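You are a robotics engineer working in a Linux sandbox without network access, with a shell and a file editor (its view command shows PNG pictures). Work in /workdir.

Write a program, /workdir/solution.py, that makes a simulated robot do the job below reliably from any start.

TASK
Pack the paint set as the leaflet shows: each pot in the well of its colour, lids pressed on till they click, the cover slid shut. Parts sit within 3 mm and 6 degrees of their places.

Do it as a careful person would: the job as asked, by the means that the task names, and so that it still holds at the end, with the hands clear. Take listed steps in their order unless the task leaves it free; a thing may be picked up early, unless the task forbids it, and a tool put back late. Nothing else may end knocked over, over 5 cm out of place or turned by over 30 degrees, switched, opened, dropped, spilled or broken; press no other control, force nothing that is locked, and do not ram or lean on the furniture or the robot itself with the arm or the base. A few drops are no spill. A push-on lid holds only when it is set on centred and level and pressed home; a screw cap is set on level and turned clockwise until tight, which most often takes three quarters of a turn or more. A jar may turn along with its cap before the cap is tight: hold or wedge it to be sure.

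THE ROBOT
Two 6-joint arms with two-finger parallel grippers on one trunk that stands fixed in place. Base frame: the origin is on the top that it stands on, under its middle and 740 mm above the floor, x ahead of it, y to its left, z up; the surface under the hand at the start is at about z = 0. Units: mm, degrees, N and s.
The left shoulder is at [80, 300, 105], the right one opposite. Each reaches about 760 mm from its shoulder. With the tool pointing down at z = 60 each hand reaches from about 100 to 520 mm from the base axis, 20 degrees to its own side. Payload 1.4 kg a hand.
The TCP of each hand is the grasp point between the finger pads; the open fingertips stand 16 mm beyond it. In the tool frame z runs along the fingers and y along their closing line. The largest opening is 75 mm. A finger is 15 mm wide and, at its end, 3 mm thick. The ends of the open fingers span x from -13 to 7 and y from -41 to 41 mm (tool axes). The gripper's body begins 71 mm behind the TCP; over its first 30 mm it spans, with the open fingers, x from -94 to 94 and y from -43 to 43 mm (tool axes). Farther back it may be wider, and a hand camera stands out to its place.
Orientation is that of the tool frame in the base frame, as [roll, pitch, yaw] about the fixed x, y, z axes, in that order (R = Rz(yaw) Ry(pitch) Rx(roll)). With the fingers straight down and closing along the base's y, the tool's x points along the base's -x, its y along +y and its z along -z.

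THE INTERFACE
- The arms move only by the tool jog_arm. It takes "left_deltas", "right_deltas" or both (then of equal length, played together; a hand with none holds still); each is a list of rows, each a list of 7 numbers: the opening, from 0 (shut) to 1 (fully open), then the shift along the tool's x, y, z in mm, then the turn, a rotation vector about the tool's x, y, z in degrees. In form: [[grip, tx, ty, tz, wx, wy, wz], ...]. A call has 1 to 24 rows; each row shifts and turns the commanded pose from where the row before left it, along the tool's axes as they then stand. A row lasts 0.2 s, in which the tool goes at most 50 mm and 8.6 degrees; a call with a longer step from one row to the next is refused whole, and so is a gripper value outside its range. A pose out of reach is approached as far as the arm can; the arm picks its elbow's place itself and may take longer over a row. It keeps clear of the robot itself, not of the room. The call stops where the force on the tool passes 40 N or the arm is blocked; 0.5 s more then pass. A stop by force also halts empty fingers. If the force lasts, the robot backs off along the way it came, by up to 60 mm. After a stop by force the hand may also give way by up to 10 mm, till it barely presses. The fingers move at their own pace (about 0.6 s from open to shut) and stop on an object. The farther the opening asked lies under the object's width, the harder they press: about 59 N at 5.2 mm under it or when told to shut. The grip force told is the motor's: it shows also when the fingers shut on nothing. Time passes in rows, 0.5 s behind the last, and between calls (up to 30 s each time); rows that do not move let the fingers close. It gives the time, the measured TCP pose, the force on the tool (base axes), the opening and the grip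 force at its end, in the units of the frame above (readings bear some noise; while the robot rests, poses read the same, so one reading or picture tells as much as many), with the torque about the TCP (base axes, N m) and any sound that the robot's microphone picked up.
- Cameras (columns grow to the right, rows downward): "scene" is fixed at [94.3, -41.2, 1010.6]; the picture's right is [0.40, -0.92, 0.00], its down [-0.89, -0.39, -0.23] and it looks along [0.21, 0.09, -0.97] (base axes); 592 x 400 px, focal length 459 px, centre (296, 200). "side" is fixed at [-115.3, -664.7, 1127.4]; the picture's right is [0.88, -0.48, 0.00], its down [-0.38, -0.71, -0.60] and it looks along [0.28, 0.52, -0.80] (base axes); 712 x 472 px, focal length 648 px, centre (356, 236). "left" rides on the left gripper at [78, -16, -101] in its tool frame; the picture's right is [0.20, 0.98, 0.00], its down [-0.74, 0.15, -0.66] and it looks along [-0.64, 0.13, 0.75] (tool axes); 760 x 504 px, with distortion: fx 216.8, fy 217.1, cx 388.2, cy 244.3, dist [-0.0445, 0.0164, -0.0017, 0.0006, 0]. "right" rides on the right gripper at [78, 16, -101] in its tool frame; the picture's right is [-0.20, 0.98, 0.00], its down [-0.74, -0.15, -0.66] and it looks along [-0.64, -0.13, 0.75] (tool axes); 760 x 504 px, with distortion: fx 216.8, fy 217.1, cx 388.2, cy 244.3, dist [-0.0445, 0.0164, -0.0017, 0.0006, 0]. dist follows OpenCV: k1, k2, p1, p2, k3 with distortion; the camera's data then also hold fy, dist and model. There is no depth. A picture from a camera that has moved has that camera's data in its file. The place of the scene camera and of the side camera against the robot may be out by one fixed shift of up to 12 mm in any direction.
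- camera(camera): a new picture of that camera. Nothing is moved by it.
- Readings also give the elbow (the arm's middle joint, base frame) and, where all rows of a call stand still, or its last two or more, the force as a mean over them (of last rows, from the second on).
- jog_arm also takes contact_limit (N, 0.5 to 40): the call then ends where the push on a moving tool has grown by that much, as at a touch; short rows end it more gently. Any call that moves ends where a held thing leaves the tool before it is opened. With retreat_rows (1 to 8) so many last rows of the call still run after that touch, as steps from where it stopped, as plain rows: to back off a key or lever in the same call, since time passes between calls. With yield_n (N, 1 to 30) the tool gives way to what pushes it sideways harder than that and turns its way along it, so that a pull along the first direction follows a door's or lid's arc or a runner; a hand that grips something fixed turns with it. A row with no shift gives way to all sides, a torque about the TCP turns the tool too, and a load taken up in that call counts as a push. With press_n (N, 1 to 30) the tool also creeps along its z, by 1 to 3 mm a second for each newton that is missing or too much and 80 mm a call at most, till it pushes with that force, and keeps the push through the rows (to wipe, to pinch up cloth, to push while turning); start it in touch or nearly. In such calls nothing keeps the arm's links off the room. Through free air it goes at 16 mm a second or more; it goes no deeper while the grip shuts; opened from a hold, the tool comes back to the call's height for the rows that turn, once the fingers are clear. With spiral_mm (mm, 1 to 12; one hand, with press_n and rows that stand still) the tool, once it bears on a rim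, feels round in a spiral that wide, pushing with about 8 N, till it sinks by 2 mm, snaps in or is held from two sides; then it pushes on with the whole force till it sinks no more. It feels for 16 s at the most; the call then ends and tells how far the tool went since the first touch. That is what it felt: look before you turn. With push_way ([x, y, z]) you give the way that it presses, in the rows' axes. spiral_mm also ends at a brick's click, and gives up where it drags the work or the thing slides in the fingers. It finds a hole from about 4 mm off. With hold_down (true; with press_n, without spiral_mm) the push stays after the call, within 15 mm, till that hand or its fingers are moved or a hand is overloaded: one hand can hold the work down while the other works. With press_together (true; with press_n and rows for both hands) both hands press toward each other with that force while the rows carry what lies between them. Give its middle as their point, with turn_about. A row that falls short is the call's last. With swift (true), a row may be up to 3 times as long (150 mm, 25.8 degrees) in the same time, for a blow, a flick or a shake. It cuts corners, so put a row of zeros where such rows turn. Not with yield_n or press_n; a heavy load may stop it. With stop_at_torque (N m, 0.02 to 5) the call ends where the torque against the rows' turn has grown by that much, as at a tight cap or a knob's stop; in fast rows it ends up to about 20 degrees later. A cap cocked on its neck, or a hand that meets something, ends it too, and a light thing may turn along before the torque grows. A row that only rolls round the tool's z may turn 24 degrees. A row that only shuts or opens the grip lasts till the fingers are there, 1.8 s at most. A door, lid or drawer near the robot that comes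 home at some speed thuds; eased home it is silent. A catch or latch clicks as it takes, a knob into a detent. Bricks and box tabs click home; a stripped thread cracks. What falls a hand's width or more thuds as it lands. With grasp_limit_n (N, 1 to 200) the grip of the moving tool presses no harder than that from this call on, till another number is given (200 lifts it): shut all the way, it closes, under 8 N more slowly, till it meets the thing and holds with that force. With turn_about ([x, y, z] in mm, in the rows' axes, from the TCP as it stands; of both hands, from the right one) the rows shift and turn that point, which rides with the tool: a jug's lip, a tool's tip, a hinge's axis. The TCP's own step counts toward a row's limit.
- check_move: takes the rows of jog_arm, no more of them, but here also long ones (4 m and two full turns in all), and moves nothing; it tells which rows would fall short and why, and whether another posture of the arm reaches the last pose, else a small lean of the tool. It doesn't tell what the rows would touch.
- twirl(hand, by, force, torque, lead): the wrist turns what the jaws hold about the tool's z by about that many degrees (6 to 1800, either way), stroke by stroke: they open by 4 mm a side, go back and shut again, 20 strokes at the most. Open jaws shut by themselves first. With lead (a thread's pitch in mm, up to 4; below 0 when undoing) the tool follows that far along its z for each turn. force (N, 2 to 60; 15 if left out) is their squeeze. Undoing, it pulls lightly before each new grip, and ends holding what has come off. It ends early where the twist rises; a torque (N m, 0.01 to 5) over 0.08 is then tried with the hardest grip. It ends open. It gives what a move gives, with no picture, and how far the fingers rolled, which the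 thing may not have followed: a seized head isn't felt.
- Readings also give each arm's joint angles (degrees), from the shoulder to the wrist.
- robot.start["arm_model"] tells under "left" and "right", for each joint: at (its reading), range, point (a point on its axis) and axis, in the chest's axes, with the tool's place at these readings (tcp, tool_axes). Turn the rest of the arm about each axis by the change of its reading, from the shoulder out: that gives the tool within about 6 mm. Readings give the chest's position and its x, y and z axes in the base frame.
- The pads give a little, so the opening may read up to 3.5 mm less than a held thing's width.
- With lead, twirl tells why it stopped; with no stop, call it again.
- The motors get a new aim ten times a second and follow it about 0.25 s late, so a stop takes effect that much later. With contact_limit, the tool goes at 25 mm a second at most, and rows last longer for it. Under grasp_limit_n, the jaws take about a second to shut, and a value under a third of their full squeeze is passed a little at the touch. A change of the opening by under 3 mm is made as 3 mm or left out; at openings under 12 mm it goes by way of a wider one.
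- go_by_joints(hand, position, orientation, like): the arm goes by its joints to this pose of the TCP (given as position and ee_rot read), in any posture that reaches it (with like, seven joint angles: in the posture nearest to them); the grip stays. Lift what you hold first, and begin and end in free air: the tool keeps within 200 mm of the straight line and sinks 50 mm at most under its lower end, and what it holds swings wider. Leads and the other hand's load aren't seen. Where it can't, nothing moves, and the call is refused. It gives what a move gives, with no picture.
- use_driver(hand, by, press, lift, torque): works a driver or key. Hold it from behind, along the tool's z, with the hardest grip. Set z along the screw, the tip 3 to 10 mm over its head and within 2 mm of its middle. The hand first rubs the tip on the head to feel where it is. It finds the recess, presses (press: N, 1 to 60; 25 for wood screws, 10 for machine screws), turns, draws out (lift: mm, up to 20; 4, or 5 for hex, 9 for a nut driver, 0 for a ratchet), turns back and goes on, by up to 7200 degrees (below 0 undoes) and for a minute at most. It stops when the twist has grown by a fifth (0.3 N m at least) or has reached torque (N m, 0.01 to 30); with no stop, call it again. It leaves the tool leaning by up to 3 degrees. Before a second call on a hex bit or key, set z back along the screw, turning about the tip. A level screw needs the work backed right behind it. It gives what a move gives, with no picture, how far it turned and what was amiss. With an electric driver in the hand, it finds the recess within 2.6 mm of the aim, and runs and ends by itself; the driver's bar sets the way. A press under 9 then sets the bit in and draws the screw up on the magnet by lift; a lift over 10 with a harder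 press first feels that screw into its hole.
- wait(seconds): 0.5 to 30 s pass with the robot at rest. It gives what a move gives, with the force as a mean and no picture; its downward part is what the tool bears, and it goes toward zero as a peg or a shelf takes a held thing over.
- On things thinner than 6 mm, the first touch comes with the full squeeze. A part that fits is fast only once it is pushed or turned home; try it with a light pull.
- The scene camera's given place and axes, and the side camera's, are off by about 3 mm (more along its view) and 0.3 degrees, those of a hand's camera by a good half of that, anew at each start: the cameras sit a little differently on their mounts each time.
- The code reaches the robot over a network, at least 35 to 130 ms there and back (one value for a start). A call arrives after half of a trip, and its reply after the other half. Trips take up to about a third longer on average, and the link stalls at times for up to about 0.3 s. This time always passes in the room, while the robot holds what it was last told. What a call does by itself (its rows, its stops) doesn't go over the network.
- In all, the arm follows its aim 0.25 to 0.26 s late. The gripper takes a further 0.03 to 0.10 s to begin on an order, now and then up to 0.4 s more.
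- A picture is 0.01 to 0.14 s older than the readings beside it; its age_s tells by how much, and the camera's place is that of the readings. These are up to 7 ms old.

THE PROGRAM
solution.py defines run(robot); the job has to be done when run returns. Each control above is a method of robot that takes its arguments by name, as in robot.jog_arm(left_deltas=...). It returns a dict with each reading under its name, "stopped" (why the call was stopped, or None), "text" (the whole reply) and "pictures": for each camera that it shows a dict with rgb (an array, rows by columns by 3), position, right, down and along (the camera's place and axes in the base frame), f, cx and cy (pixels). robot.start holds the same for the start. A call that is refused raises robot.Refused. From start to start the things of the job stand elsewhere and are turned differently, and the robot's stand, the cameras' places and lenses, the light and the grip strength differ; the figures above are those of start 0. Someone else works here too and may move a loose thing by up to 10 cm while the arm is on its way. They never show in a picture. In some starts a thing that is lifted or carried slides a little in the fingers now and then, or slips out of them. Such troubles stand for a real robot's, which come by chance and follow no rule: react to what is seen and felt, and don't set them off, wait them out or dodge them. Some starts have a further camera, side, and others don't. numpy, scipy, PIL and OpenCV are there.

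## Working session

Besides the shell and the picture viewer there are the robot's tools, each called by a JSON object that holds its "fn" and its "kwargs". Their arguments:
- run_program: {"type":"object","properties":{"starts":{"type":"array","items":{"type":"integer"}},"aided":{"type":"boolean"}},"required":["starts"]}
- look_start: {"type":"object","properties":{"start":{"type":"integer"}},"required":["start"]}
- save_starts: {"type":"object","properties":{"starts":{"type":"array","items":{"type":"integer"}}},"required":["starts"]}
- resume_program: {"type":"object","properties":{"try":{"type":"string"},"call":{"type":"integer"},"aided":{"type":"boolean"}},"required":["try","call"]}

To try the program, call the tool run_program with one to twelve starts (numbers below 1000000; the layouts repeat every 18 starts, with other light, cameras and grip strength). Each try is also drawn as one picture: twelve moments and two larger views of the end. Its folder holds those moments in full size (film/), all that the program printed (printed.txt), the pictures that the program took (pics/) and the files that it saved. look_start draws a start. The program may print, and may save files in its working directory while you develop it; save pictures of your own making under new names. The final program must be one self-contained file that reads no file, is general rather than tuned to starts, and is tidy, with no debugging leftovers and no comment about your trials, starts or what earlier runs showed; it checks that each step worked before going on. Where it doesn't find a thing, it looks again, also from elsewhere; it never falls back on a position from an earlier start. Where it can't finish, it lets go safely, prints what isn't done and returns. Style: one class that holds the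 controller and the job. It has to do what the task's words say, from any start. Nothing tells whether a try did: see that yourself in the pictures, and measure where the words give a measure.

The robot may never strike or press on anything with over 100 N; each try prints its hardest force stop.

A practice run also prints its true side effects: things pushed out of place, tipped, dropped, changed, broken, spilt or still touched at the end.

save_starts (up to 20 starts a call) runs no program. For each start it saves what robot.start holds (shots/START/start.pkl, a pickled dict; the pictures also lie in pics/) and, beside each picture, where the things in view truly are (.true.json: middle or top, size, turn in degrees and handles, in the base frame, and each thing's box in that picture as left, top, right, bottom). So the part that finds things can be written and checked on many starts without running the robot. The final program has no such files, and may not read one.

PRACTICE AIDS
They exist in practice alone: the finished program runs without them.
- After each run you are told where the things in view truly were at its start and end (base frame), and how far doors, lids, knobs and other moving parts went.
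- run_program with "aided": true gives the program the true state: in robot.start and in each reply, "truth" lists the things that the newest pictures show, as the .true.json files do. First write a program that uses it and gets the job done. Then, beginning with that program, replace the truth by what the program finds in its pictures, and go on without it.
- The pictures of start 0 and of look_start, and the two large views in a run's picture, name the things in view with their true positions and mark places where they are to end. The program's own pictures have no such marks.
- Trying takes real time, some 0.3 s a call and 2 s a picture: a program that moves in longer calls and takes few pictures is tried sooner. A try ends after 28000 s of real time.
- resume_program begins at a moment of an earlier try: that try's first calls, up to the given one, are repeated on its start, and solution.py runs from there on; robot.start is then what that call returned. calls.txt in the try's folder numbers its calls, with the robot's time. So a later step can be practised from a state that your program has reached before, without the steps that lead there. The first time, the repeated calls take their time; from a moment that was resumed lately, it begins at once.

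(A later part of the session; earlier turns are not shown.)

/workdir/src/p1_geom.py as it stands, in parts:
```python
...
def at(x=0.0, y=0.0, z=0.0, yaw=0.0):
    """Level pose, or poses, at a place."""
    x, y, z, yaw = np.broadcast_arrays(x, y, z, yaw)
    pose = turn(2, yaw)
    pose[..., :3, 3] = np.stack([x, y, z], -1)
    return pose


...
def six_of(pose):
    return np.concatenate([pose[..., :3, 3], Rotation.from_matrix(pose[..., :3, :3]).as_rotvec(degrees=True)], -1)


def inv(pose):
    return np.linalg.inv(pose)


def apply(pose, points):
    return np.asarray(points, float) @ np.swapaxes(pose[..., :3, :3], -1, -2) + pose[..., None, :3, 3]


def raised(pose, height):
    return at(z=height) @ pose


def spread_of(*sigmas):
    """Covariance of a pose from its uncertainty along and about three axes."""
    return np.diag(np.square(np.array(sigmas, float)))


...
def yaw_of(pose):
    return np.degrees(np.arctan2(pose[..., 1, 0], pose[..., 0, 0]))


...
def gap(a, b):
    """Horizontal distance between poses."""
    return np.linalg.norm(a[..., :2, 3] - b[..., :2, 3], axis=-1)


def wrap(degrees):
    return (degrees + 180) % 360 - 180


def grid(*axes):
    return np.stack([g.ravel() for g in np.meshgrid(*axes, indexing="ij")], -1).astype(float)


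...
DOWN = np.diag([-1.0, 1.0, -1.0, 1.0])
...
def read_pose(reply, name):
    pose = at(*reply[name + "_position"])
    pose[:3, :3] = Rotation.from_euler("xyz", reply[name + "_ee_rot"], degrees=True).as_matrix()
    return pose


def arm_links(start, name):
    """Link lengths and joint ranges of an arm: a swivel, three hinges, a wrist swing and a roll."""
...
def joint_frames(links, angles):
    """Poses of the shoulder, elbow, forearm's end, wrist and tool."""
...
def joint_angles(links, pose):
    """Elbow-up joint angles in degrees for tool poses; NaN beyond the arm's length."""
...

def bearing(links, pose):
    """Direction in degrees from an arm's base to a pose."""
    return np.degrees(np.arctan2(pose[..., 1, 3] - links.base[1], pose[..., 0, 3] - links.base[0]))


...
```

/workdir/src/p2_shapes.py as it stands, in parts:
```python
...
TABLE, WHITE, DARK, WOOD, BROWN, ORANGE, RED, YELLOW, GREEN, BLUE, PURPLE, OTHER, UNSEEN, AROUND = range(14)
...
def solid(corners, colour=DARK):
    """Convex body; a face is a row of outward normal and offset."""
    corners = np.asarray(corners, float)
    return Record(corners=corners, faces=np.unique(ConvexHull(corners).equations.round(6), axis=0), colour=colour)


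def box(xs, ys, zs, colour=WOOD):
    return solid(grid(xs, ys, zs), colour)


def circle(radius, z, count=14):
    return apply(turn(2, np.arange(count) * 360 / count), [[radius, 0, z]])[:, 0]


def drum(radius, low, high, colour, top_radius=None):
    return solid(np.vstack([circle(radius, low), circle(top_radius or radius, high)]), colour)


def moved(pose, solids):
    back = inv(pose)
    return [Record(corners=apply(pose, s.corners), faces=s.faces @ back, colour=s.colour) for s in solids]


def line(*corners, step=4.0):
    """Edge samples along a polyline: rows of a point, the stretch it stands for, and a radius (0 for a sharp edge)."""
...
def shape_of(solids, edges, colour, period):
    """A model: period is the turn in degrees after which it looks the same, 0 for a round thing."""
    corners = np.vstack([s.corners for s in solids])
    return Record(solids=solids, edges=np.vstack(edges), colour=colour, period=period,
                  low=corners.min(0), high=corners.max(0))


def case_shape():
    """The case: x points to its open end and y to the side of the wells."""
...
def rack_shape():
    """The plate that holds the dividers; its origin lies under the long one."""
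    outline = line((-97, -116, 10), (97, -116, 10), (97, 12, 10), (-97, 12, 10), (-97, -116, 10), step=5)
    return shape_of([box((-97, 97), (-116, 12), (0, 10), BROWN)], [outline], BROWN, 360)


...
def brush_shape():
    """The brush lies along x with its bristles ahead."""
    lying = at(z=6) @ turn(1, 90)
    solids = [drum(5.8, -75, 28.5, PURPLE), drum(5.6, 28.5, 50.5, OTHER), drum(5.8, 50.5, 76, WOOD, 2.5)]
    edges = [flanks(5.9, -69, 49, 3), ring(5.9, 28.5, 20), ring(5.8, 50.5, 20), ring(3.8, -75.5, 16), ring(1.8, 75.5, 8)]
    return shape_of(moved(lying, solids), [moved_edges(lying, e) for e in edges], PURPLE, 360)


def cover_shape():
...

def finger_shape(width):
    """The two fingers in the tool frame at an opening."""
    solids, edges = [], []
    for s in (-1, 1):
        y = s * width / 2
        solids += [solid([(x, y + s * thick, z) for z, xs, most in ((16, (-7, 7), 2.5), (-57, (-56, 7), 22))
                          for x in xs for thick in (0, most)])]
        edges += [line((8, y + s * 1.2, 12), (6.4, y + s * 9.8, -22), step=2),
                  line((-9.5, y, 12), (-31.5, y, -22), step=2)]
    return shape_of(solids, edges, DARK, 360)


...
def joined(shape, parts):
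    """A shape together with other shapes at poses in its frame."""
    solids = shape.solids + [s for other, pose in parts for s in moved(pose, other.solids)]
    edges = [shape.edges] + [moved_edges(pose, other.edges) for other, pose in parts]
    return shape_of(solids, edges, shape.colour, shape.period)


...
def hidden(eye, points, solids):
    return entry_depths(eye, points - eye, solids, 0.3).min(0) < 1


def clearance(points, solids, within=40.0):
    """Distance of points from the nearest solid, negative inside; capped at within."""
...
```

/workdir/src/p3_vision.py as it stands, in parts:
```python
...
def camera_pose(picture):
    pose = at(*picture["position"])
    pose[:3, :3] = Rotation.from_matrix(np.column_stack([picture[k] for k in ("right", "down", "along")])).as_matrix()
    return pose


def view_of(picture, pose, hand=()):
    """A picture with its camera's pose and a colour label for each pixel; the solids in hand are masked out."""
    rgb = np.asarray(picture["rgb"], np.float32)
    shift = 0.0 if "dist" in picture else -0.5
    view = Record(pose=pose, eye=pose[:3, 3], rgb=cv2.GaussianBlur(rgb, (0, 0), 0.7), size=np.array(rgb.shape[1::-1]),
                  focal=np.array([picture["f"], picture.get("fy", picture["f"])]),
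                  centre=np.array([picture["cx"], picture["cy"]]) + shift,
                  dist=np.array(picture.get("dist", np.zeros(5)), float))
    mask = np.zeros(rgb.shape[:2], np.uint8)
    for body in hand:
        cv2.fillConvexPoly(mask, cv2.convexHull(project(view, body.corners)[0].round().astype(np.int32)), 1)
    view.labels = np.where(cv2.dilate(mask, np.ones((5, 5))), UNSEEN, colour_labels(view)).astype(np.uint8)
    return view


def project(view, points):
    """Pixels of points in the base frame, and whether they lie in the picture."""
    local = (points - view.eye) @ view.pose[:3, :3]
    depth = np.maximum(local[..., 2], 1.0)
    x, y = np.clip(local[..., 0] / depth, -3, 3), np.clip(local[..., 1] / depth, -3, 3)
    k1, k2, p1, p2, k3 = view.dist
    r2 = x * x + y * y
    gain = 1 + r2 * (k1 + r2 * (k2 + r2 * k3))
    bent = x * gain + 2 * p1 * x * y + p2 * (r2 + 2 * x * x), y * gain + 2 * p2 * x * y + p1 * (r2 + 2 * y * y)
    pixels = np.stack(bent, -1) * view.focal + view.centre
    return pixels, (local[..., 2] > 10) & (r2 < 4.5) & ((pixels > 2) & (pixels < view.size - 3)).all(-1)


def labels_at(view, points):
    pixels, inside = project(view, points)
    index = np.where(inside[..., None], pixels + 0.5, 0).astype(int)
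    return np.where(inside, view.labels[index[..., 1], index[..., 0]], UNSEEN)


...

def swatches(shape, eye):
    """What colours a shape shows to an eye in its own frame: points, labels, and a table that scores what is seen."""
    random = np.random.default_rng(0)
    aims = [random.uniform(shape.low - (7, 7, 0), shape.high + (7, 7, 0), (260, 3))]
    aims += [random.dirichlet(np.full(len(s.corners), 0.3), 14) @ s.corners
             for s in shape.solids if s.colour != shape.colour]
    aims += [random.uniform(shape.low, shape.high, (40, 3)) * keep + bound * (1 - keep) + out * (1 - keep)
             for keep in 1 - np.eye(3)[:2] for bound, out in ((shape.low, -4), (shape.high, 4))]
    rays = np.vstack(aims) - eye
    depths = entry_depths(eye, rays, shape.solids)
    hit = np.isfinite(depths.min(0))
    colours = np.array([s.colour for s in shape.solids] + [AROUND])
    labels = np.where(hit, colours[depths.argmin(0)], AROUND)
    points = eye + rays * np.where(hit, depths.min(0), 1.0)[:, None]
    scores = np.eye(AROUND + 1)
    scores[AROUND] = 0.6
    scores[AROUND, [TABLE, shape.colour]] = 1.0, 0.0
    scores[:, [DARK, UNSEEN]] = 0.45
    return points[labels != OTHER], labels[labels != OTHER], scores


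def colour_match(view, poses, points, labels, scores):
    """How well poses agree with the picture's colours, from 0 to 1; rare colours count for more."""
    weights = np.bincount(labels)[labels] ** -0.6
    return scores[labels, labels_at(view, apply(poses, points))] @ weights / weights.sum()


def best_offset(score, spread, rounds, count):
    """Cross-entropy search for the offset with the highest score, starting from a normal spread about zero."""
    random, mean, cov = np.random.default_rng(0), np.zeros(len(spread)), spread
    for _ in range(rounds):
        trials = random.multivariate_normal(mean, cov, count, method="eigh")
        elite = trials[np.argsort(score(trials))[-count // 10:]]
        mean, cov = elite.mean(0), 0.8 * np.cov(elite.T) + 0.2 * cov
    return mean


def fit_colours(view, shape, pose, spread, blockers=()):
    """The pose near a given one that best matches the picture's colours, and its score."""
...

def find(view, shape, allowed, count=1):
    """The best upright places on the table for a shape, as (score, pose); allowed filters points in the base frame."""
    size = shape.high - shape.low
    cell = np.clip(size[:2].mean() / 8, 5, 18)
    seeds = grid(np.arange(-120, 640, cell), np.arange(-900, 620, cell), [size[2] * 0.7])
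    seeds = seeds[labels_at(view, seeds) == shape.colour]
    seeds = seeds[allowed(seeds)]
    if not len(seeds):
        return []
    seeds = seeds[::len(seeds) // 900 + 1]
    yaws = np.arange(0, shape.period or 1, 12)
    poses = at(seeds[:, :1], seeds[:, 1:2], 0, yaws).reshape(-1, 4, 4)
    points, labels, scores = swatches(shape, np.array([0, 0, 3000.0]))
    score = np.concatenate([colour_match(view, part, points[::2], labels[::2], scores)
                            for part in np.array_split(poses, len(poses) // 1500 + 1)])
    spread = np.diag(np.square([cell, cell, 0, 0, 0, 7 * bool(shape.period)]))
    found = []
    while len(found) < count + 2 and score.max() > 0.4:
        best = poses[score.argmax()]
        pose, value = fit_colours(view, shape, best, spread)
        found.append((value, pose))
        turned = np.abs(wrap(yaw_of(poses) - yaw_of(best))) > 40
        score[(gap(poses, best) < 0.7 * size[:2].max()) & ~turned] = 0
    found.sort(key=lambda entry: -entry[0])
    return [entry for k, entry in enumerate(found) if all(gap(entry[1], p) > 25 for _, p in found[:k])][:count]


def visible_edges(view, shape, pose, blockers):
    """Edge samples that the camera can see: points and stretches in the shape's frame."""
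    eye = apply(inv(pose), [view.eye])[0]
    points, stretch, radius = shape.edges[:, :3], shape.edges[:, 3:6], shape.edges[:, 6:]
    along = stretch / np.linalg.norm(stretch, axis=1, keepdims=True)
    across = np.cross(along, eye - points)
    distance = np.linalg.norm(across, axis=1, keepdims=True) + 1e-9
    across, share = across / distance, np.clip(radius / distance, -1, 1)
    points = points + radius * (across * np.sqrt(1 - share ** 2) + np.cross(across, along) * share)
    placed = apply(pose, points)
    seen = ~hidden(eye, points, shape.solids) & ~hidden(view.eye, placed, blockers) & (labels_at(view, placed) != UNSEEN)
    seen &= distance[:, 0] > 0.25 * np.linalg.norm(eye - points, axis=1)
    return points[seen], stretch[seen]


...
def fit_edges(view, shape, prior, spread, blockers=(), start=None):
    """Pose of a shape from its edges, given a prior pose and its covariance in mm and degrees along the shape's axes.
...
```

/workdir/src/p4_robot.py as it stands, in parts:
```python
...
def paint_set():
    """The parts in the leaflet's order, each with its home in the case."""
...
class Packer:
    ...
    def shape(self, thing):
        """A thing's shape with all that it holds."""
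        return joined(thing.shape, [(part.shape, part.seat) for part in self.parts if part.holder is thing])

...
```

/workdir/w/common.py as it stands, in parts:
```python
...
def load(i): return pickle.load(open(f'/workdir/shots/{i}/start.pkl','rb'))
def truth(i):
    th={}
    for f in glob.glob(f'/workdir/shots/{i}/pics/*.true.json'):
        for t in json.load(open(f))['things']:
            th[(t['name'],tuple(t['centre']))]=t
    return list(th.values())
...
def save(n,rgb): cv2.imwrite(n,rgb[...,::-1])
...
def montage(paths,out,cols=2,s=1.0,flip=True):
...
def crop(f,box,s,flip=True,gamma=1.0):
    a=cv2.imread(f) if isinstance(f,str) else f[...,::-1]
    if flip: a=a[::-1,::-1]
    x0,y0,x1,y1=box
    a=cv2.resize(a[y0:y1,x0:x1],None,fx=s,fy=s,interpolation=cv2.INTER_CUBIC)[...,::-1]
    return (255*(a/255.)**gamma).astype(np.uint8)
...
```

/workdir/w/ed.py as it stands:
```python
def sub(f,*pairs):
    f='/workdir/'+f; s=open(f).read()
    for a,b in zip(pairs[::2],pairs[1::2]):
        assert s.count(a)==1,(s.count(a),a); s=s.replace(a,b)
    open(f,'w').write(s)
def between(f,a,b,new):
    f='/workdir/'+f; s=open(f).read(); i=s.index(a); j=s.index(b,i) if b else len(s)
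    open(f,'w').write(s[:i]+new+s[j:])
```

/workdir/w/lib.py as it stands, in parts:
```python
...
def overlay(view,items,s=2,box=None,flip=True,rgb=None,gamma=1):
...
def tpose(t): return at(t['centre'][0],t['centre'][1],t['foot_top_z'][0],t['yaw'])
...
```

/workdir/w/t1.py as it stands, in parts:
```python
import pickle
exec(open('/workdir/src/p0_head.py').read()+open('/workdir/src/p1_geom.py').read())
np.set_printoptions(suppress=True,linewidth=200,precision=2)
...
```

{"fn": "run_program", "kwargs": {"starts": [9], "aided": true}}

```text
start 9: the program ran to its end; ended at 59 s after 703 calls; force stops 0; side effects: none; picture: runs/021_start9/film.png
truly, at the start (base frame, mm): paint case middle [293.0, -87.0, 26.0], turned -91.0 degrees; long divider middle [300.0, 212.0, 14.0], turned 0.0 degrees; short divider middle [300.0, 177.0, 14.0], turned 0.0 degrees; short divider middle [300.0, 142.0, 14.0], turned 0.0 degrees; short divider middle [300.0, 107.0, 14.0], turned 0.0 degrees; paint pot middle [111.0, -25.0, 16.0], turned 14.0 degrees; paint pot middle [324.0, -258.0, 16.0], turned 109.0 degrees; paint pot middle [397.0, -219.0, 16.0], turned -114.0 degrees; paint pot middle [153.0, 44.0, 16.0], turned 166.0 degrees; chunky brush middle [449.0, 78.0, 6.0], turned -76.0 degrees; sliding cover middle [243.0, -443.0, 10.0], turned -177.0 degrees; pot lid middle [409.0, -120.0, 6.0], turned -149.0 degrees; pot lid middle [58.0, -153.0, 6.0], turned 119.0 degrees; pot lid middle [455.0, -291.0, 6.0], turned -112.0 degrees; pot lid middle [134.0, -124.0, 6.0], turned -34.0 degrees; roof plate middle [325.0, 405.0, 15.0], turned -90.0 degrees
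truly, at the end (base frame, mm): paint case middle [293.0, -87.0, 26.0], turned -91.0 degrees; long divider middle [300.0, 212.0, 14.0], turned 0.0 degrees; short divider middle [300.0, 177.0, 14.0], turned 0.0 degrees; short divider middle [300.0, 142.0, 14.0], turned 0.0 degrees; short divider middle [300.0, 107.0, 14.0], turned 0.0 degrees; paint pot middle [111.0, -25.0, 16.0], turned 14.0 degrees; paint pot middle [324.0, -258.0, 16.0], turned 109.0 degrees; paint pot middle [397.0, -219.0, 16.0], turned -114.0 degrees; paint pot middle [153.0, 44.0, 16.0], turned 166.0 degrees; chunky brush middle [449.0, 78.0, 6.0], turned -76.0 degrees; sliding cover middle [243.0, -443.0, 10.0], turned -177.0 degrees; pot lid middle [409.0, -120.0, 6.0], turned -149.0 degrees; pot lid middle [58.0, -153.0, 6.0], turned 119.0 degrees; pot lid middle [455.0, -291.0, 6.0], turned -112.0 degrees; pot lid middle [134.0, -124.0, 6.0], turned -34.0 degrees; battery light middle [205.0, 460.0, 21.0], turned -90.0 degrees
real 102.54909324645996
```

```bash
cd /workdir/w && cat > t5.py <<'E'
from lib import *
D=pickle.load(open('../runs/021_start9/chk.pkl','rb')); lk=arm_links(load(9),'right')
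P=[(141,-306),(145,-223),(114,-205),(172,-267),(7,-112),(59,-71),(93,-64),(98,-26),(74,-83),(131,-401)]
for p in P:
    o=[]
    for g,t in D[::4]:
        c=(g@at(z=10))[:3,3]
        if np.hypot(*(c[:2]-p))<1:
            h=np.degrees(np.arctan2(-g[0,1],g[1,1])); lean=-six_of(inv(at(yaw=h)@DOWN)@g)[4]
            o.append((round(lean),round(wrap(h-bearing(lk,at(*p)))),round(c[2]),'no clear' not in t))
    print(p,'OK',[x[:3] for x in sorted(o) if x[3]],'BAD',[x[:3] for x in sorted(o) if not x[3]])
E
python t5.py
```

```text
(141, -306) OK [(-32, -56, 8), (-32, -55, 8), (-32, -52, 8), (-24, -43, 8)] BAD [(-40, 16, 23), (-40, 24, 8), (-32, -90, 8), (-32, -85, 8), (-32, -12, 8), (-24, -58, 75), (-24, -38, 75), (-16, -22, 8), (-16, 20, 8), (-8, -26, 23), (-8, 12, 75), (-8, 53, 75), (0, 78, 8), (12, -43, 8), (12, -13, 8), (12, 42, 75), (12, 54, 8)]
(145, -223) OK [(-40, -82, 8), (-32, -81, 23), (-24, -74, 23), (-24, -14, 75), (-24, 42, 23), (-8, -64, 8), (-8, -59, 23)] BAD [(-40, 62, 8), (-32, -110, 23), (-16, 8, 8), (-8, 9, 8), (0, -110, 8), (0, 86, 23), (12, 1, 75)]
(114, -205) OK [(-32, -53, 8), (-32, -25, 8), (-32, 3, 8), (-24, -25, 75), (-8, -43, 8), (-8, -24, 23)] BAD [(-40, 56, 8), (-32, 31, 8), (-24, -110, 8), (-24, 3, 23), (-24, 90, 23), (-16, 23, 8), (-16, 27, 8), (-16, 50, 23), (0, -67, 8)]
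(172, -267) OK [(-40, -3, 8), (-40, 44, 8), (-32, -68, 8), (-32, -28, 75), (-32, 11, 8), (-32, 48, 75), (-32, 71, 8), (-32, 84, 8), (-24, 81, 23), (-8, 2, 75), (0, -53, 8)] BAD [(-24, 15, 8), (-16, 11, 23), (-16, 18, 8), (-8, -3, 23), (0, 4, 23), (12, -24, 23), (12, -18, 8), (12, -11, 8), (12, 33, 75), (12, 98, 8)]
(7, -112) OK [(-32, 76, 8), (-8, -45, 75), (-8, 84, 8), (0, 98, 8)] BAD [(-40, -2, 8), (-32, -12, 23), (-32, 2, 8), (-24, -3, 75), (-24, 12, 75), (-24, 39, 8), (-16, -18, 75), (-16, -9, 75), (-16, 42, 8), (-8, -30, 8), (-8, 27, 8), (0, 62, 8), (12, -8, 23)]
(59, -71) OK [(-40, -85, 8), (-32, -57, 8), (-32, -54, 23), (-32, -49, 8), (0, -5, 75)] BAD [(-40, 46, 23), (-32, -33, 8), (-24, -43, 8), (-24, -36, 23), (-24, 104, 23), (-16, -1, 23), (-16, 20, 8), (-16, 30, 8), (-16, 41, 75), (-8, -30, 23), (-8, 14, 8), (-8, 78, 8), (0, -108, 8), (12, -107, 75), (12, 36, 8), (12, 89, 8)]
(93, -64) OK [(-40, -68, 8), (-32, -49, 8), (-24, -55, 8), (-24, -55, 75), (-24, -32, 8), (-16, 13, 75), (-8, -70, 8), (-8, -5, 23), (0, -28, 8), (0, -9, 75), (12, -53, 8)] BAD [(-16, 4, 8), (-8, 103, 23)]
(98, -26) OK [(-40, -91, 23), (-24, 7, 8), (-24, 14, 8), (-16, -19, 23), (-16, 7, 75), (0, -21, 75), (12, -59, 23), (12, -12, 8), (12, -11, 8)] BAD [(-16, 15, 8), (-16, 42, 8), (-16, 54, 23)]
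(74, -83) OK [(-32, 96, 75), (-24, -77, 75), (-24, -64, 8), (-24, -53, 8), (-24, -37, 75), (-24, -26, 8), (-8, 0, 75), (0, -35, 23), (12, 4, 75)] BAD [(-40, 19, 8), (-40, 25, 8), (-40, 67, 8), (-32, 26, 23), (-32, 39, 23), (-32, 43, 23), (-32, 57, 8), (-32, 72, 75), (-24, 54, 23), (-24, 58, 75), (-16, 16, 8), (-8, 45, 8), (0, 3, 8), (0, 11, 23), (0, 14, 8), (0, 23, 75), (12, 4, 8)]
(131, -401) OK [(-40, 110, 8), (-40, 110, 8), (-32, -31, 8), (-32, 88, 23), (-24, -28, 8), (-24, 19, 8), (-24, 53, 8), (-16, 20, 75)] BAD [(-32, -68, 8), (-16, 9, 8), (-16, 39, 8), (-8, -56, 8), (-8, -42, 8), (0, -65, 23), (0, 34, 23)]
```

```bash
cd /workdir/w && cat > t6.py <<'E'
from lib import *
D=pickle.load(open('../runs/020_start9/chk.pkl','rb'))+pickle.load(open('../runs/021_start9/chk.pkl','rb')); lk=arm_links(load(9),'right')
D=[d for d in D if 'no clear' not in d[1] or 'body' in d[1]]
G=np.array([g for g,t in D]); bad=np.array(['no clear' in t for g,t in D]); q=joint_angles(lk,G); F=joint_frames(lk,q)
from scipy.optimize import minimize
S=F[0][:,:3,3]; E=F[1][:,:3,3]-S
B0=np.array([(82,16,-115,24),(45,8,-115,18),(0,25,5,8),(0,-25,5,8),(-30,42,-75,25),(-30,-42,-75,25),(-44,0,-150,42),(-44,0,-245,42)],float)
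X0=np.r_[30,30,53,52,.36,55,110,45,10,B0.ravel()]; SG=np.r_[15,15,10,20,.1,20,30,15,10,np.tile([10,10,10,8],len(B0))]
def dd(x):
    px,r,rf,hf,slope,rb,hb,ru,hp=x[:9]; B=x[9:].reshape(-1,4); W=apply(G,B[:,:3]); R=B[:,3]
    t=np.clip(((W-S[:,None])*E[:,None]).sum(-1)/264**2,0,1); DU=np.linalg.norm(W-S[:,None]-t[...,None]*E[:,None],axis=-1)
    RB=np.linalg.norm(W[...,:2]-lk.base,axis=-1); RP=np.hypot(W[...,0],W[...,1])
    return np.stack([np.hypot(W[...,0]-px+slope*W[...,2],W[...,1])-r-R,np.maximum(RP-rf,W[...,2]-hf)-R,np.maximum(RB-rb,W[...,2]-hb)-R,DU-ru-R,
      np.maximum(np.maximum(np.abs(W[...,0]-60)-40,np.abs(W[...,1]+300)-100),W[...,2]-hp)-R],1).reshape(len(G),-1)
u=np.zeros(len(X0))
for T in(10,5,2.5):
    loss=lambda u:np.log(1+np.logaddexp(0,np.where(bad,1,-1)*dd(X0+u*SG).min(1)/T)).sum()+.5*u@u*.3
    u=minimize(loss,u,method='L-BFGS-B',options=dict(maxiter=60,eps=1e-3)).x
x=X0+u*SG; d=dd(x); w=d.argmin(1); d=d.min(1); print(x[:9]); print(x[9:].reshape(-1,4)); print('wrong',((d<0)!=bad).sum(),len(d))
for k in np.unique(w):
    if (bad&(w==k)).sum()>3: print(k//8,k%8,(bad&(w==k)).sum(),'bad',np.sort(d[bad&(w==k)])[-5:],'good',np.sort(d[~bad&(w==k)])[:5])
E
python t6.py; python -c "
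from lib import *
save('m.png',np.hstack([crop('/workdir/shots/17/pics/000_side.png',(250,0,490,280),3,False,.7),crop('/workdir/shots/3/pics/000_side.png',(150,160,390,440),3,False,.7)]))"
```

```text
[ 37.06  29.39  51.36  31.32   0.35  42.57 110.    50.46  37.85]
[[  80.12   20.42 -138.78   19.66]
 [  45.7    13.21  -93.68   17.08]
 [ -10.82   26.31  -16.28   18.01]
 [  -6.99  -29.35   -9.42   14.17]
 [ -19.53   38.12  -71.66   25.1 ]
 [ -25.42  -47.67  -88.73   31.31]
 [ -74.9     4.41 -127.19   62.13]
 [ -46.26   -3.45 -246.67   45.67]]
wrong 45 1093
0 0 10 bad [-22.68 -21.03 -20.51 -11.38  -8.15] good [0.86 2.14 3.12 7.93 8.32]
0 1 11 bad [-21.8  -20.16  -8.89  -7.13   3.22] good [ 5.41 10.24]
0 2 13 bad [-13.97 -10.6   -9.96  -0.02   7.56] good [-2.93 -2.45  3.44  4.87  5.93]
0 3 7 bad [-33.08 -30.26 -30.02 -29.83 -16.21] good [ 4.71 17.53 28.54]
0 4 43 bad [-1.32 -0.75  0.84  4.18  5.66] good [-6.11 -3.81  2.76  4.4   4.47]
0 5 21 bad [-14.18 -12.85  -6.83  -6.43  -0.35] good [-20.06   8.16  14.34  15.21  24.58]
0 6 121 bad [-0.84  0.11  0.65  1.31  3.82] good [-27.67  -4.65  -0.05   2.     2.4 ]
0 7 9 bad [-46.61 -24.64 -23.69 -22.51  -7.67] good []
1 2 9 bad [-6.19 -3.73 -3.33 -2.93  2.32] good [-0.52  0.    2.33  4.07  9.28]
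1 3 4 bad [-16.95 -16.07 -15.44  -0.88] good [ 5.71  8.06 19.52 23.   41.28]
1 6 4 bad [-28.5  -24.54 -17.14  -8.8 ] good [-13.5   13.88]
3 0 158 bad [0.69 1.03 1.21 1.82 5.11] good [-4.28 -1.26 -1.17  0.25  0.42]
3 1 35 bad [-9.5  -8.06 -5.63 -4.54 -4.24] good [-1.32  5.14  5.98  9.29  9.35]
3 2 7 bad [-15.89 -13.91 -11.99  -5.78  -1.97] good [18.]
3 3 7 bad [-11.77 -10.93  -5.78  -5.46   4.05] good [ 1.52  2.99  4.27  8.62 11.85]
3 4 31 bad [-8.27 -4.87 -3.02  0.29  6.71] good [-1.84 -1.13 -0.24  3.95  3.95]
3 5 63 bad [-5.45 -3.58 -2.16  0.73  2.3 ] good [-27.43  -5.68  -5.38  -3.98   3.41]
4 2 16 bad [-4.76 -4.1  -3.41 -2.14 -0.71] good [2.1  2.7  3.76 6.39 6.81]
4 3 26 bad [-6.39 -6.1  -1.91  2.95  3.77] good [-8.33  0.4   4.74  5.19  5.54]
```

View /workdir/w/m.png

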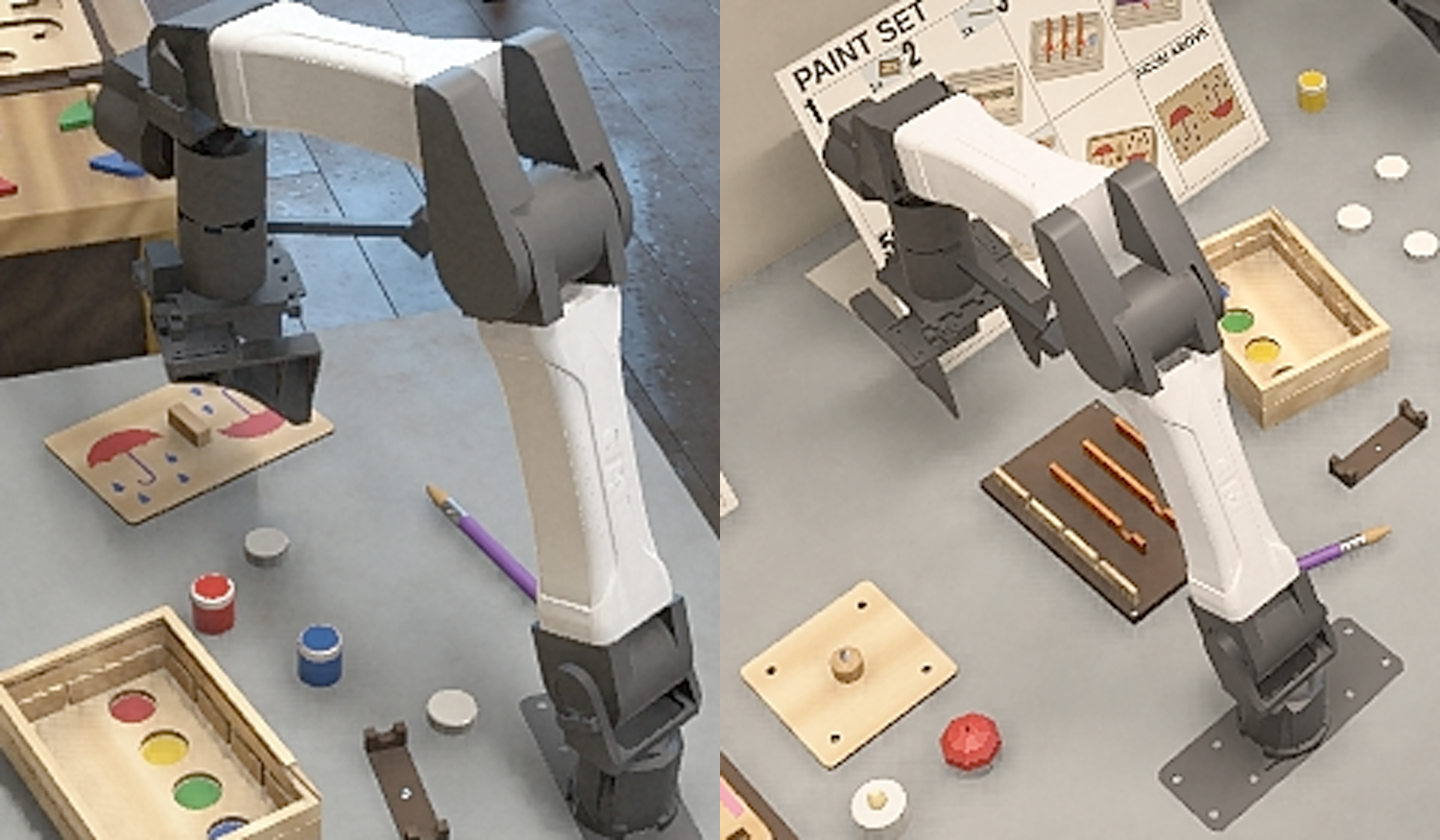

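```bash
cd /workdir/w && python - <<'E'
from lib import *
for i in range(18):
    T=truth(i); yL=[t for t in T if t['name']=='long divider'][0]['centre'][1]
    for t in T:
        if t['name']=='chunky brush' and t['centre'][2]>6.5: print(i,t,yL)
    S=json.load(open(f'/workdir/shots/{i}/pics/000_scene.true.json'))['things'] if (json:=__import__('json')) else 0
    names=('pot lid','paint pot','chunky brush','sliding cover')
    p=load(i)['pictures']['scene']; v=view_of(p,camera_pose(p))
    out=[(t['name'],t['centre']) for t in T if t['name'] in names and not project(v,np.array([t['centre']]))[1][0]]
    if out or sum(t['name'] in names for t in T)<10: print(i,'out of scene view',out,sum(t['name'] in names for t in T))
s=load(10)['pictures']; ims=[]
for c in('side','scene'):
    v=view_of(s[c],camera_pose(s[c])); u=project(v,np.array([[190,-40,10.]]))[0][0].astype(int); ims.append(crop(s[c]['rgb'],(u[0]-60,u[1]-50,u[0]+60,u[1]+50),5,False))
save('m.png',np.hstack(ims))
E
```

```text
10 {'name': 'chunky brush', 'centre': [130.0, -40.0, 8.0], 'size': [152.0, 12.0, 12.0], 'yaw': -175.0, 'tilt': 9, 'foot_top_z': [-1.0, 17.0]} 212.0
```

View /workdir/w/m.png

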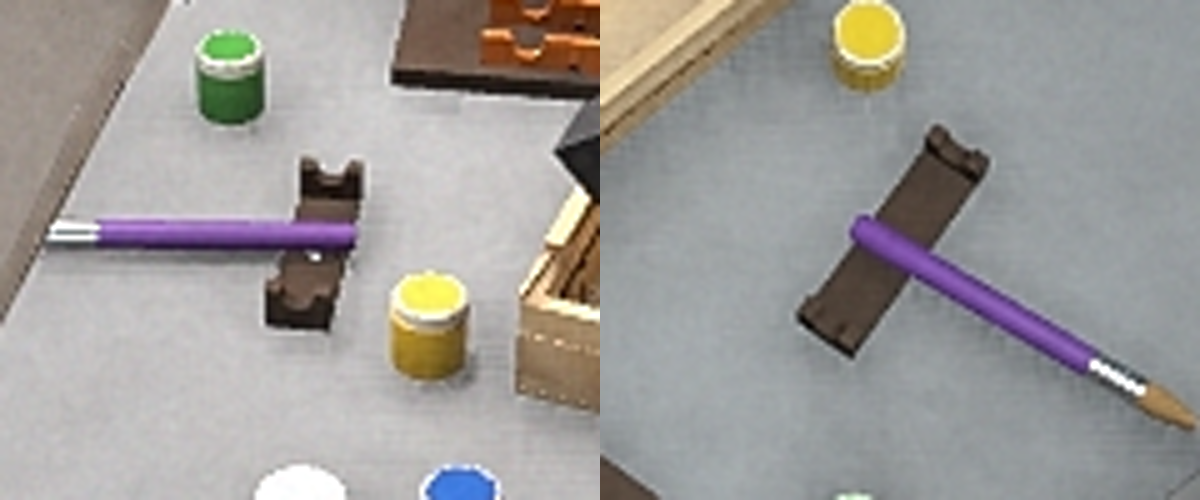

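```bash
cd /workdir/w && cat > e2.py <<'E'
from ed import *
sub('src/p1_geom.py','''def bearing(links, pose):''','''def body_gap(links, angles):
    """Roughly how far the hand stays from where the robot stops short of its own upper arm, base plate and pole."""
    shoulder, *_, tool = joint_frames(links, angles)
    balls = np.array([(80, 20, -139, 20), (46, 13, -94, 17), (-9, 28, -13, 16), (-9, -28, -13, 16),
                      (-22, 43, -80, 28), (-22, -43, -80, 28), (-75, 0, -127, 62), (-46, 0, -247, 46)])
    centres = apply(tool, balls[:, :3] * (1, -np.sign(links.base[1]), 1))
    beside = apply(inv(shoulder), centres)
    x, y, z = np.moveaxis(centres, -1, 0)
    gaps = [np.linalg.norm(beside - np.clip(beside, 0, (links.upper, 0, 0)), axis=-1) - 50,
            np.max([np.abs(x - links.base[0]) - 40, np.abs(y - links.base[1]) - 100, z - 38], 0),
            np.hypot(x - 37 + 0.35 * z, y) - 29, np.maximum(np.hypot(x, y) - 51, z - 31)]
    return (np.min(gaps, 0) - balls[:, 3]).min(-1)


def bearing(links, pose):''')
sub('src/p2_shapes.py','''def finger_shape(width):''','''def leaflet_shape():
    """The leaflet leans back from its foot, which runs along y."""
    corners = [(0, -212, 0), (0, 212, 0), (140, 212, 264), (140, -212, 264)]
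    board = solid(corners + [(x + 3, y, z) for x, y, z in corners], WHITE)
    prop = solid(corners + [(200, -212, 0), (200, 212, 0)], OTHER)
    return shape_of([board, *moved(at(2), [prop])], [line(*corners, corners[0], step=6)], WHITE, 360)


def bench_solids():
    """What stands round the rack, in its frame: the brush rest, the side table, and the other kit with its leaflet."""
    return [box((-124, -96), (-301, -203), (0, 4), OTHER), box((-124, -96), (-301, -290), (0, 21), OTHER),
            box((-124, -96), (-214, -203), (0, 21), OTHER), box((-500, 500), (-1400, -772), (0, 150), OTHER),
            box((-125, 110), (125, 460), (0, 36), OTHER), box((-125, 110), (450, 900), (0, 125), OTHER),
            *moved(at(190, 310), leaflet_shape().solids)]


def stand_solids(bases):
    """The camera pole and the feet of the arms."""
    solids = [drum(48, 0, 70, OTHER), solid(np.vstack([circle(27, 60), circle(27, 600) - (180, 0, 0)]), OTHER)]
    for base in bases:
        solids += moved(at(*base), [box((-37, 37), (-101, 101), (0, 4), OTHER), drum(42, 0, 140, OTHER)])
    return solids


def arm_solids(frames):
    """Ample hulls of an arm's upper arm, forearm and hand."""
    shoulder, elbow, end, _, tool = frames
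    knob = grid((-48, 48), (-48, 48), (-48, 48))
    hand = np.vstack([grid((-95, 105), (-60, 60), (-60, -140)), grid((-15, 10), (-45, 45), [16])])
    return [solid(np.vstack([apply(a, knob), apply(b, points)]), OTHER)
            for a, b, points in ((shoulder, elbow, knob), (elbow, end, knob), (end, tool, hand))]


def finger_shape(width):''')
between('src/p3_vision.py','    view.labels = np.where(cv2.dilate','def project','''    labels, view.light = colour_labels(view)
    view.labels = np.where(cv2.dilate(mask, np.ones((5, 5))), UNSEEN, labels).astype(np.uint8)
    return view


''')
between('src/p3_vision.py','def labels_at','def swatches','''def colours_at(view, points):
    """Colour labels and brightness at points in the base frame."""
    pixels, inside = project(view, points)
    columns, rows = np.moveaxis(np.where(inside[..., None], pixels + 0.5, 0).astype(int), -1, 0)
    return np.where(inside, view.labels[rows, columns], UNSEEN), view.light[rows, columns]


def colour_labels(view):
    """Colour classes and brightness after a white balance on the grey table; white counts as table here."""
    pixels, inside = project(view, grid(range(0, 480, 6), range(-600, 500, 6), [0]))
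    samples = view.rgb[pixels[inside, 1].astype(int), pixels[inside, 0].astype(int)]
    samples = samples[(np.ptp(samples, axis=1) < 0.2 * samples.max(1)) & (samples.max(1) > 70)]
    grey = np.median(samples, 0) if len(samples) > 30 else np.full(3, 135.0)
    hue, sat, value = cv2.split(cv2.cvtColor(view.rgb / grey.astype(np.float32), cv2.COLOR_RGB2HSV))
    neutral = (sat < 0.2) | (sat * value < 0.07)
    rules = [(neutral & (value > 0.42), TABLE), (neutral, DARK),
             ((hue < 11) | (hue > 335), RED), ((hue < 26.5) & (sat > 0.52), ORANGE),
             ((hue < 26.5) & (value < 0.75), BROWN), ((hue < 39) | ((hue < 65) & (sat < 0.4)), WOOD),
             (hue < 65, YELLOW), (hue < 150, GREEN), (hue < 195, OTHER), (hue < 245, BLUE), (hue < 310, PURPLE)]
    return np.select(*zip(*rules), OTHER), value


''')
between('src/p3_vision.py','def colour_match','def best_offset','''def colour_match(view, poses, points, labels, scores):
    """How well poses agree with the picture's colours, from 0 to 1; white is what outshines the table around."""
    seen, light = colours_at(view, apply(poses, points))
    ground = (seen == TABLE) & (labels == AROUND)
    level = ((light * ground).sum(-1, keepdims=True) + 1) / (ground.sum(-1, keepdims=True) + 1)
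    seen = np.where((seen == TABLE) & (light > 1.17 * level), WHITE, seen)
    weights = np.bincount(labels)[labels] ** -0.6
    return scores[labels, seen] @ weights / weights.sum()


''')
between('src/p3_vision.py','def find(','def visible_edges','''def find(view, shape, blockers, allowed):
    """The best few upright places on the table for a shape, as (score, pose); allowed filters points in the base frame."""
    size = shape.high - shape.low
    cell = np.clip(size[:2].mean() / 8, 5, 18)
    xs, ys = np.arange(-60, 640, cell), np.arange(-900, 620, cell)
    seeds = grid(xs, ys, [size[2] * 0.8])
    seen, light = colours_at(view, seeds)
    if shape.colour == WHITE:
        level = median_filter(light.reshape(len(xs), len(ys)), 11).ravel()
        seen = np.where((seen == TABLE) & (light > 1.15 * level), WHITE, seen)
    free = lambda points: allowed(points) & (clearance(points, blockers) > 1) & ~hidden(view.eye, points, blockers)
    seeds = seeds[seen == shape.colour]
    seeds = seeds[free(seeds)]
    if not len(seeds):
        return []
    seeds = seeds[::len(seeds) // 1200 + 1]
    poses = at(seeds[:, :1], seeds[:, 1:2], 0, np.arange(0, shape.period or 1, 12)).reshape(-1, 4, 4)
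    points, labels, scores = swatches(shape, np.array([0, 0, 3000.0]))
    score = np.concatenate([colour_match(view, part, points[::2], labels[::2], scores)
                            for part in np.array_split(poses, len(poses) // 1500 + 1)])
    found = []
    while len(found) < 4 and score.max() > 0.4:
        best = poses[score.argmax()]
        pose, value = fit_colours(view, shape, best, spread_of(cell, cell, 0, 0, 0, 7 * bool(shape.period)), blockers)
        found += [(value, pose)] * bool(free(raised(pose, size[2] * 0.8)[None, :3, 3])[0])
        score[(gap(poses, best) < 0.7 * size[:2].max()) & (np.abs(wrap(yaw_of(poses) - yaw_of(best))) < 40)] = 0
    return sorted(found, key=lambda entry: -entry[0])


''')
sub('src/p3_vision.py',"(labels_at(view, placed) != UNSEEN)","(colours_at(view, placed)[0] != UNSEEN)")
sub('src/p0_head.py',"from scipy.optimize","from scipy.ndimage import median_filter\nfrom scipy.optimize")
E
python e2.py; echo "def labels_at(v,p): return colours_at(v,p)[0]" >> lib.py
cat > s1.py <<'E'
from lib import *
exec(open('/workdir/src/p4_robot.py').read())
ims=[]
for i in (map(int,sys.argv[1:]) if sys.argv[1:] else range(18)):
    st=load(i); T=truth(i); p=st['pictures']['scene']; v=view_of(p,camera_pose(p)); t0=time.time()
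    links=[arm_links(st,h) for h in('left','right')]
    B=stand_solids([l.base for l in links])+[s for l,h in zip(links,('left','right')) for s in arm_solids(joint_frames(l,joint_angles(l,read_pose(st,h))))]
    P=paint_set(); rack=joined(rack_shape(),[(d.shape,at(0,-35*k,3)) for k,d in enumerate(P[:4])]); out=[]; items=[]
    def go(name,tn,shape):
        f=find(v,shape,B,lambda p:np.ones(len(p),bool))
        if not f: out.append(name+':-'); return None
        sc,pose=f[0]; c=min([t for t in T if t['name']==tn],key=lambda t:gap(tpose(t),pose)); e=gap(tpose(c),pose); a=abs((yaw_of(pose)-c['yaw']+shape.period/2)%shape.period-shape.period/2) if shape.period else 0
        nxt=[s for s,q in f if gap(q,pose)>25 or (shape.period==360 and abs(wrap(yaw_of(q)-yaw_of(pose)))>30)]
        out.append('%s:%.2f%s'%(name,sc,'' if e<22 and a<6 else '!BAD(%d,%d)'%(e,a))+('/%.2f'%nxt[0] if nxt and name!='lid' else ''))
        if sc>.6: B.extend(moved(pose,shape.solids)); items.append((shape,pose))
        return pose
    r=go('rack','long divider',rack); r=at(300,r[1,3]) if abs(r[0,3]-300)<25 else tpose([t for t in T if t['name']=='long divider'][0]); r[2,3]=0
    L=leaflet_shape(); lp,sc=fit_colours(v,L,r@at(222,-250),spread_of(25,45,0,0,0,3),B); f=fit_edges(v,L,lp,spread_of(6,6,4,.5,.5,1),B); out.append('leaf %.2f %.2f %s'%(sc,f.share,six_of(inv(r)@f.pose)[[0,1,5]].round())); items.append((L,f.pose))
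    B+=moved(r,bench_solids())+moved(f.pose,L.solids)
    go('case','paint case',case_shape()); go('cover','sliding cover',cover_shape()); go('brush','chunky brush',brush_shape())
    for k in range(4): go('pot','paint pot',P[4+k].shape)
    for k in range(5): go('lid','pot lid',P[9].shape)
    print(i,' '.join(out),'%.1fs'%(time.time()-t0)); ims.append(overlay(v,items,1,None,False))
montage(ims[:9],'m.png',3,1,False)
E
python s1.py
```

```text
0 rack:0.92/0.79 leaf 0.72 0.77 [ 234. -237.    0.] case:0.94/0.56 cover:0.97/0.80 brush:0.97/0.78 pot:0.84/0.54 pot:0.71/0.59 pot:0.84/0.54 pot:0.91/0.62 lid:0.99 lid:0.99 lid:0.98 lid:0.96 lid:0.86!BAD(312,0) 4.6s
1 rack:0.94/0.68 leaf 0.64 0.85 [ 222. -222.    1.] case:0.96/0.57 cover:0.96/0.74 brush:0.96/0.78 pot:0.56!BAD(165,0)/0.55 pot:0.57!BAD(182,0) pot:0.53!BAD(140,0) pot:0.89/0.63 lid:0.99 lid:0.65!BAD(38,0) lid:0.58!BAD(281,0) lid:0.58!BAD(281,0) lid:0.58!BAD(281,0) 5.7s
2 rack:0.92/0.67 leaf 0.72 0.87 [ 244. -296.    3.] case:0.94/0.46 cover:0.85!BAD(353,31)/0.77 brush:0.95/0.76 pot:0.51!BAD(150,0) pot:0.76/0.59 pot:0.92/0.55 pot:0.88/0.59 lid:0.99 lid:0.97 lid:0.97 lid:0.97 lid:0.61!BAD(154,0) 6.2s
3 rack:0.67!BAD(102,179)/0.56 leaf 0.70 0.98 [ 241. -147.    2.] case:0.88/0.53 cover:0.92!BAD(377,9)/0.69 brush:0.96!BAD(48,178)/0.93 pot:0.80/0.54 pot:0.70/0.59 pot:0.85/0.54 pot:0.86/0.60 lid:0.97 lid:0.97 lid:0.97 lid:0.96 lid:0.60!BAD(304,0) 7.9s
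4 rack:0.88/0.48 leaf 0.74 0.85 [ 240. -257.    1.] case:0.94/0.50 cover:0.97/0.86 brush:0.96/0.76 pot:0.79/0.50 pot:0.59!BAD(140,0) pot:0.87/0.53 pot:0.82/0.65 lid:0.99 lid:0.99 lid:0.98 lid:0.98 lid:0.85!BAD(156,0) 5.1s
5 rack:0.89/0.53 leaf 0.71 0.80 [ 220. -295.    1.] case:0.92/0.50 cover:0.87!BAD(384,14)/0.70 brush:0.95/0.77 pot:0.84/0.55 pot:0.70/0.57 pot:0.79/0.52 pot:0.85/0.55 lid:0.99 lid:0.98 lid:0.97 lid:0.80!BAD(118,0) lid:0.61!BAD(87,0) 5.0s
6 rack:0.89/0.65 leaf 0.68 0.99 [ 227. -239.   -1.] case:0.93/0.64 cover:0.95!BAD(372,77)/0.72 brush:0.95/0.93 pot:0.87/0.52 pot:0.78/0.59 pot:0.84/0.56 pot:0.85/0.56 lid:0.98 lid:0.97 lid:0.96 lid:0.57!BAD(296,0) lid:0.57!BAD(296,0) 5.9s
7 rack:0.92/0.64 leaf 0.74 0.97 [ 238. -290.    3.] case:0.97/0.54 cover:0.95/0.75 brush:0.98/0.75 pot:0.83/0.45 pot:0.73/0.60 pot:0.86/0.56 pot:0.88/0.59 lid:0.98 lid:0.98 lid:0.88 lid:0.61!BAD(201,0) lid:0.60!BAD(329,0) 5.7s
8 rack:0.94/0.53 leaf 0.63 1.00 [ 226. -264.   -3.] case:0.95/0.57 cover:0.97!BAD(398,26)/0.73 brush:0.97/0.78 pot:0.90/0.58 pot:0.72/0.61 pot:0.90/0.58 pot:0.90/0.61 lid:0.99 lid:0.99 lid:0.98 lid:0.98 lid:0.77!BAD(319,0) 5.9s
9 rack:0.92/0.53 leaf 0.65 1.00 [ 219. -160.    1.] case:0.94/0.46 cover:0.89!BAD(366,86)/0.78 brush:0.95/0.75 pot:0.90/0.53 pot:0.75/0.59 pot:0.92/0.57 pot:0.93/0.60 lid:1.00 lid:0.99 lid:0.98 lid:0.59!BAD(261,0) lid:0.59!BAD(261,0) 5.9s
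10 rack:0.94/0.68 leaf 0.71 0.98 [ 214. -311.   -1.] case:0.93/0.47 cover:0.95/0.92 brush:0.92/0.74 pot:0.85/0.53 pot:0.72/0.56 pot:0.91/0.52 pot:0.90/0.59 lid:0.99 lid:0.98 lid:0.96 lid:0.63!BAD(228,0) lid:0.63!BAD(145,0) 6.8s
11 rack:0.74/0.54 leaf 0.80 0.52 [ 233. -323.    3.] case:0.91/0.46 cover:0.75!BAD(348,86)/0.60 brush:0.93/0.74 pot:0.63!BAD(112,0)/0.49 pot:0.71/0.67 pot:0.89/0.65 pot:0.59!BAD(100,0) lid:0.98 lid:0.98 lid:0.97 lid:0.84!BAD(159,0) lid:0.76!BAD(139,0) 3.7s
12 rack:0.74!BAD(139,176)/0.55 leaf 0.66 0.60 [ 191. -101.    3.] case:0.93/0.56 cover:0.96/0.73 brush:0.94/0.72 pot:0.81/0.50 pot:0.69/0.55 pot:0.89/0.52 pot:0.92/0.62 lid:0.99 lid:0.99 lid:0.98 lid:0.97 lid:0.64!BAD(61,0) 5.4s
13 rack:0.93/0.76 leaf 0.66 0.90 [ 246. -267.   -0.] case:0.93/0.51 cover:0.89!BAD(463,29)/0.72 brush:0.97/0.76 pot:0.89/0.55 pot:0.74/0.53 pot:0.93/0.58 pot:0.93/0.64 lid:0.98 lid:0.98 lid:0.96 lid:0.96 lid:0.76!BAD(494,0) 5.3s
14 rack:0.90/0.51 leaf 0.75 1.00 [ 188. -297.   -0.] case:0.89/0.57 cover:0.96/0.69 brush:0.96/0.76 pot:0.56!BAD(290,0)/0.56 pot:0.76/0.60 pot:0.60!BAD(138,0) pot:0.87/0.63 lid:0.99 lid:0.99 lid:0.98 lid:0.98 lid:0.70!BAD(98,0) 5.1s
15 rack:0.87/0.52 leaf 0.69 0.47 [ 225. -208.    7.] case:0.93/0.53 cover:0.99/0.68 brush:0.96/0.77 pot:0.85/0.56 pot:0.75/0.57 pot:0.92/0.52 pot:0.88/0.60 lid:0.99 lid:0.98 lid:0.98 lid:0.93 lid:0.80!BAD(89,0) 4.4s
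16 rack:0.90/0.55 leaf 0.80 0.97 [ 237. -326.    3.] case:0.93/0.47 cover:0.83!BAD(371,5)/0.71 brush:0.95/0.80 pot:0.76/0.57 pot:0.62!BAD(168,0) pot:0.80/0.62 pot:0.59!BAD(159,0) lid:0.98 lid:0.98 lid:0.97 lid:0.97 lid:0.64!BAD(100,0) 6.5s
17 rack:0.86/0.65 leaf 0.77 0.99 [ 236. -198.    1.] case:0.94/0.69 cover:0.78!BAD(348,85)/0.71 brush:0.94/0.76 pot:0.76/0.50 pot:0.72/0.54 pot:0.89/0.57 pot:0.83/0.61 lid:0.94 lid:0.94 lid:0.61!BAD(70,0) lid:0.58!BAD(151,0) lid:0.58!BAD(151,0) 6.7s
```

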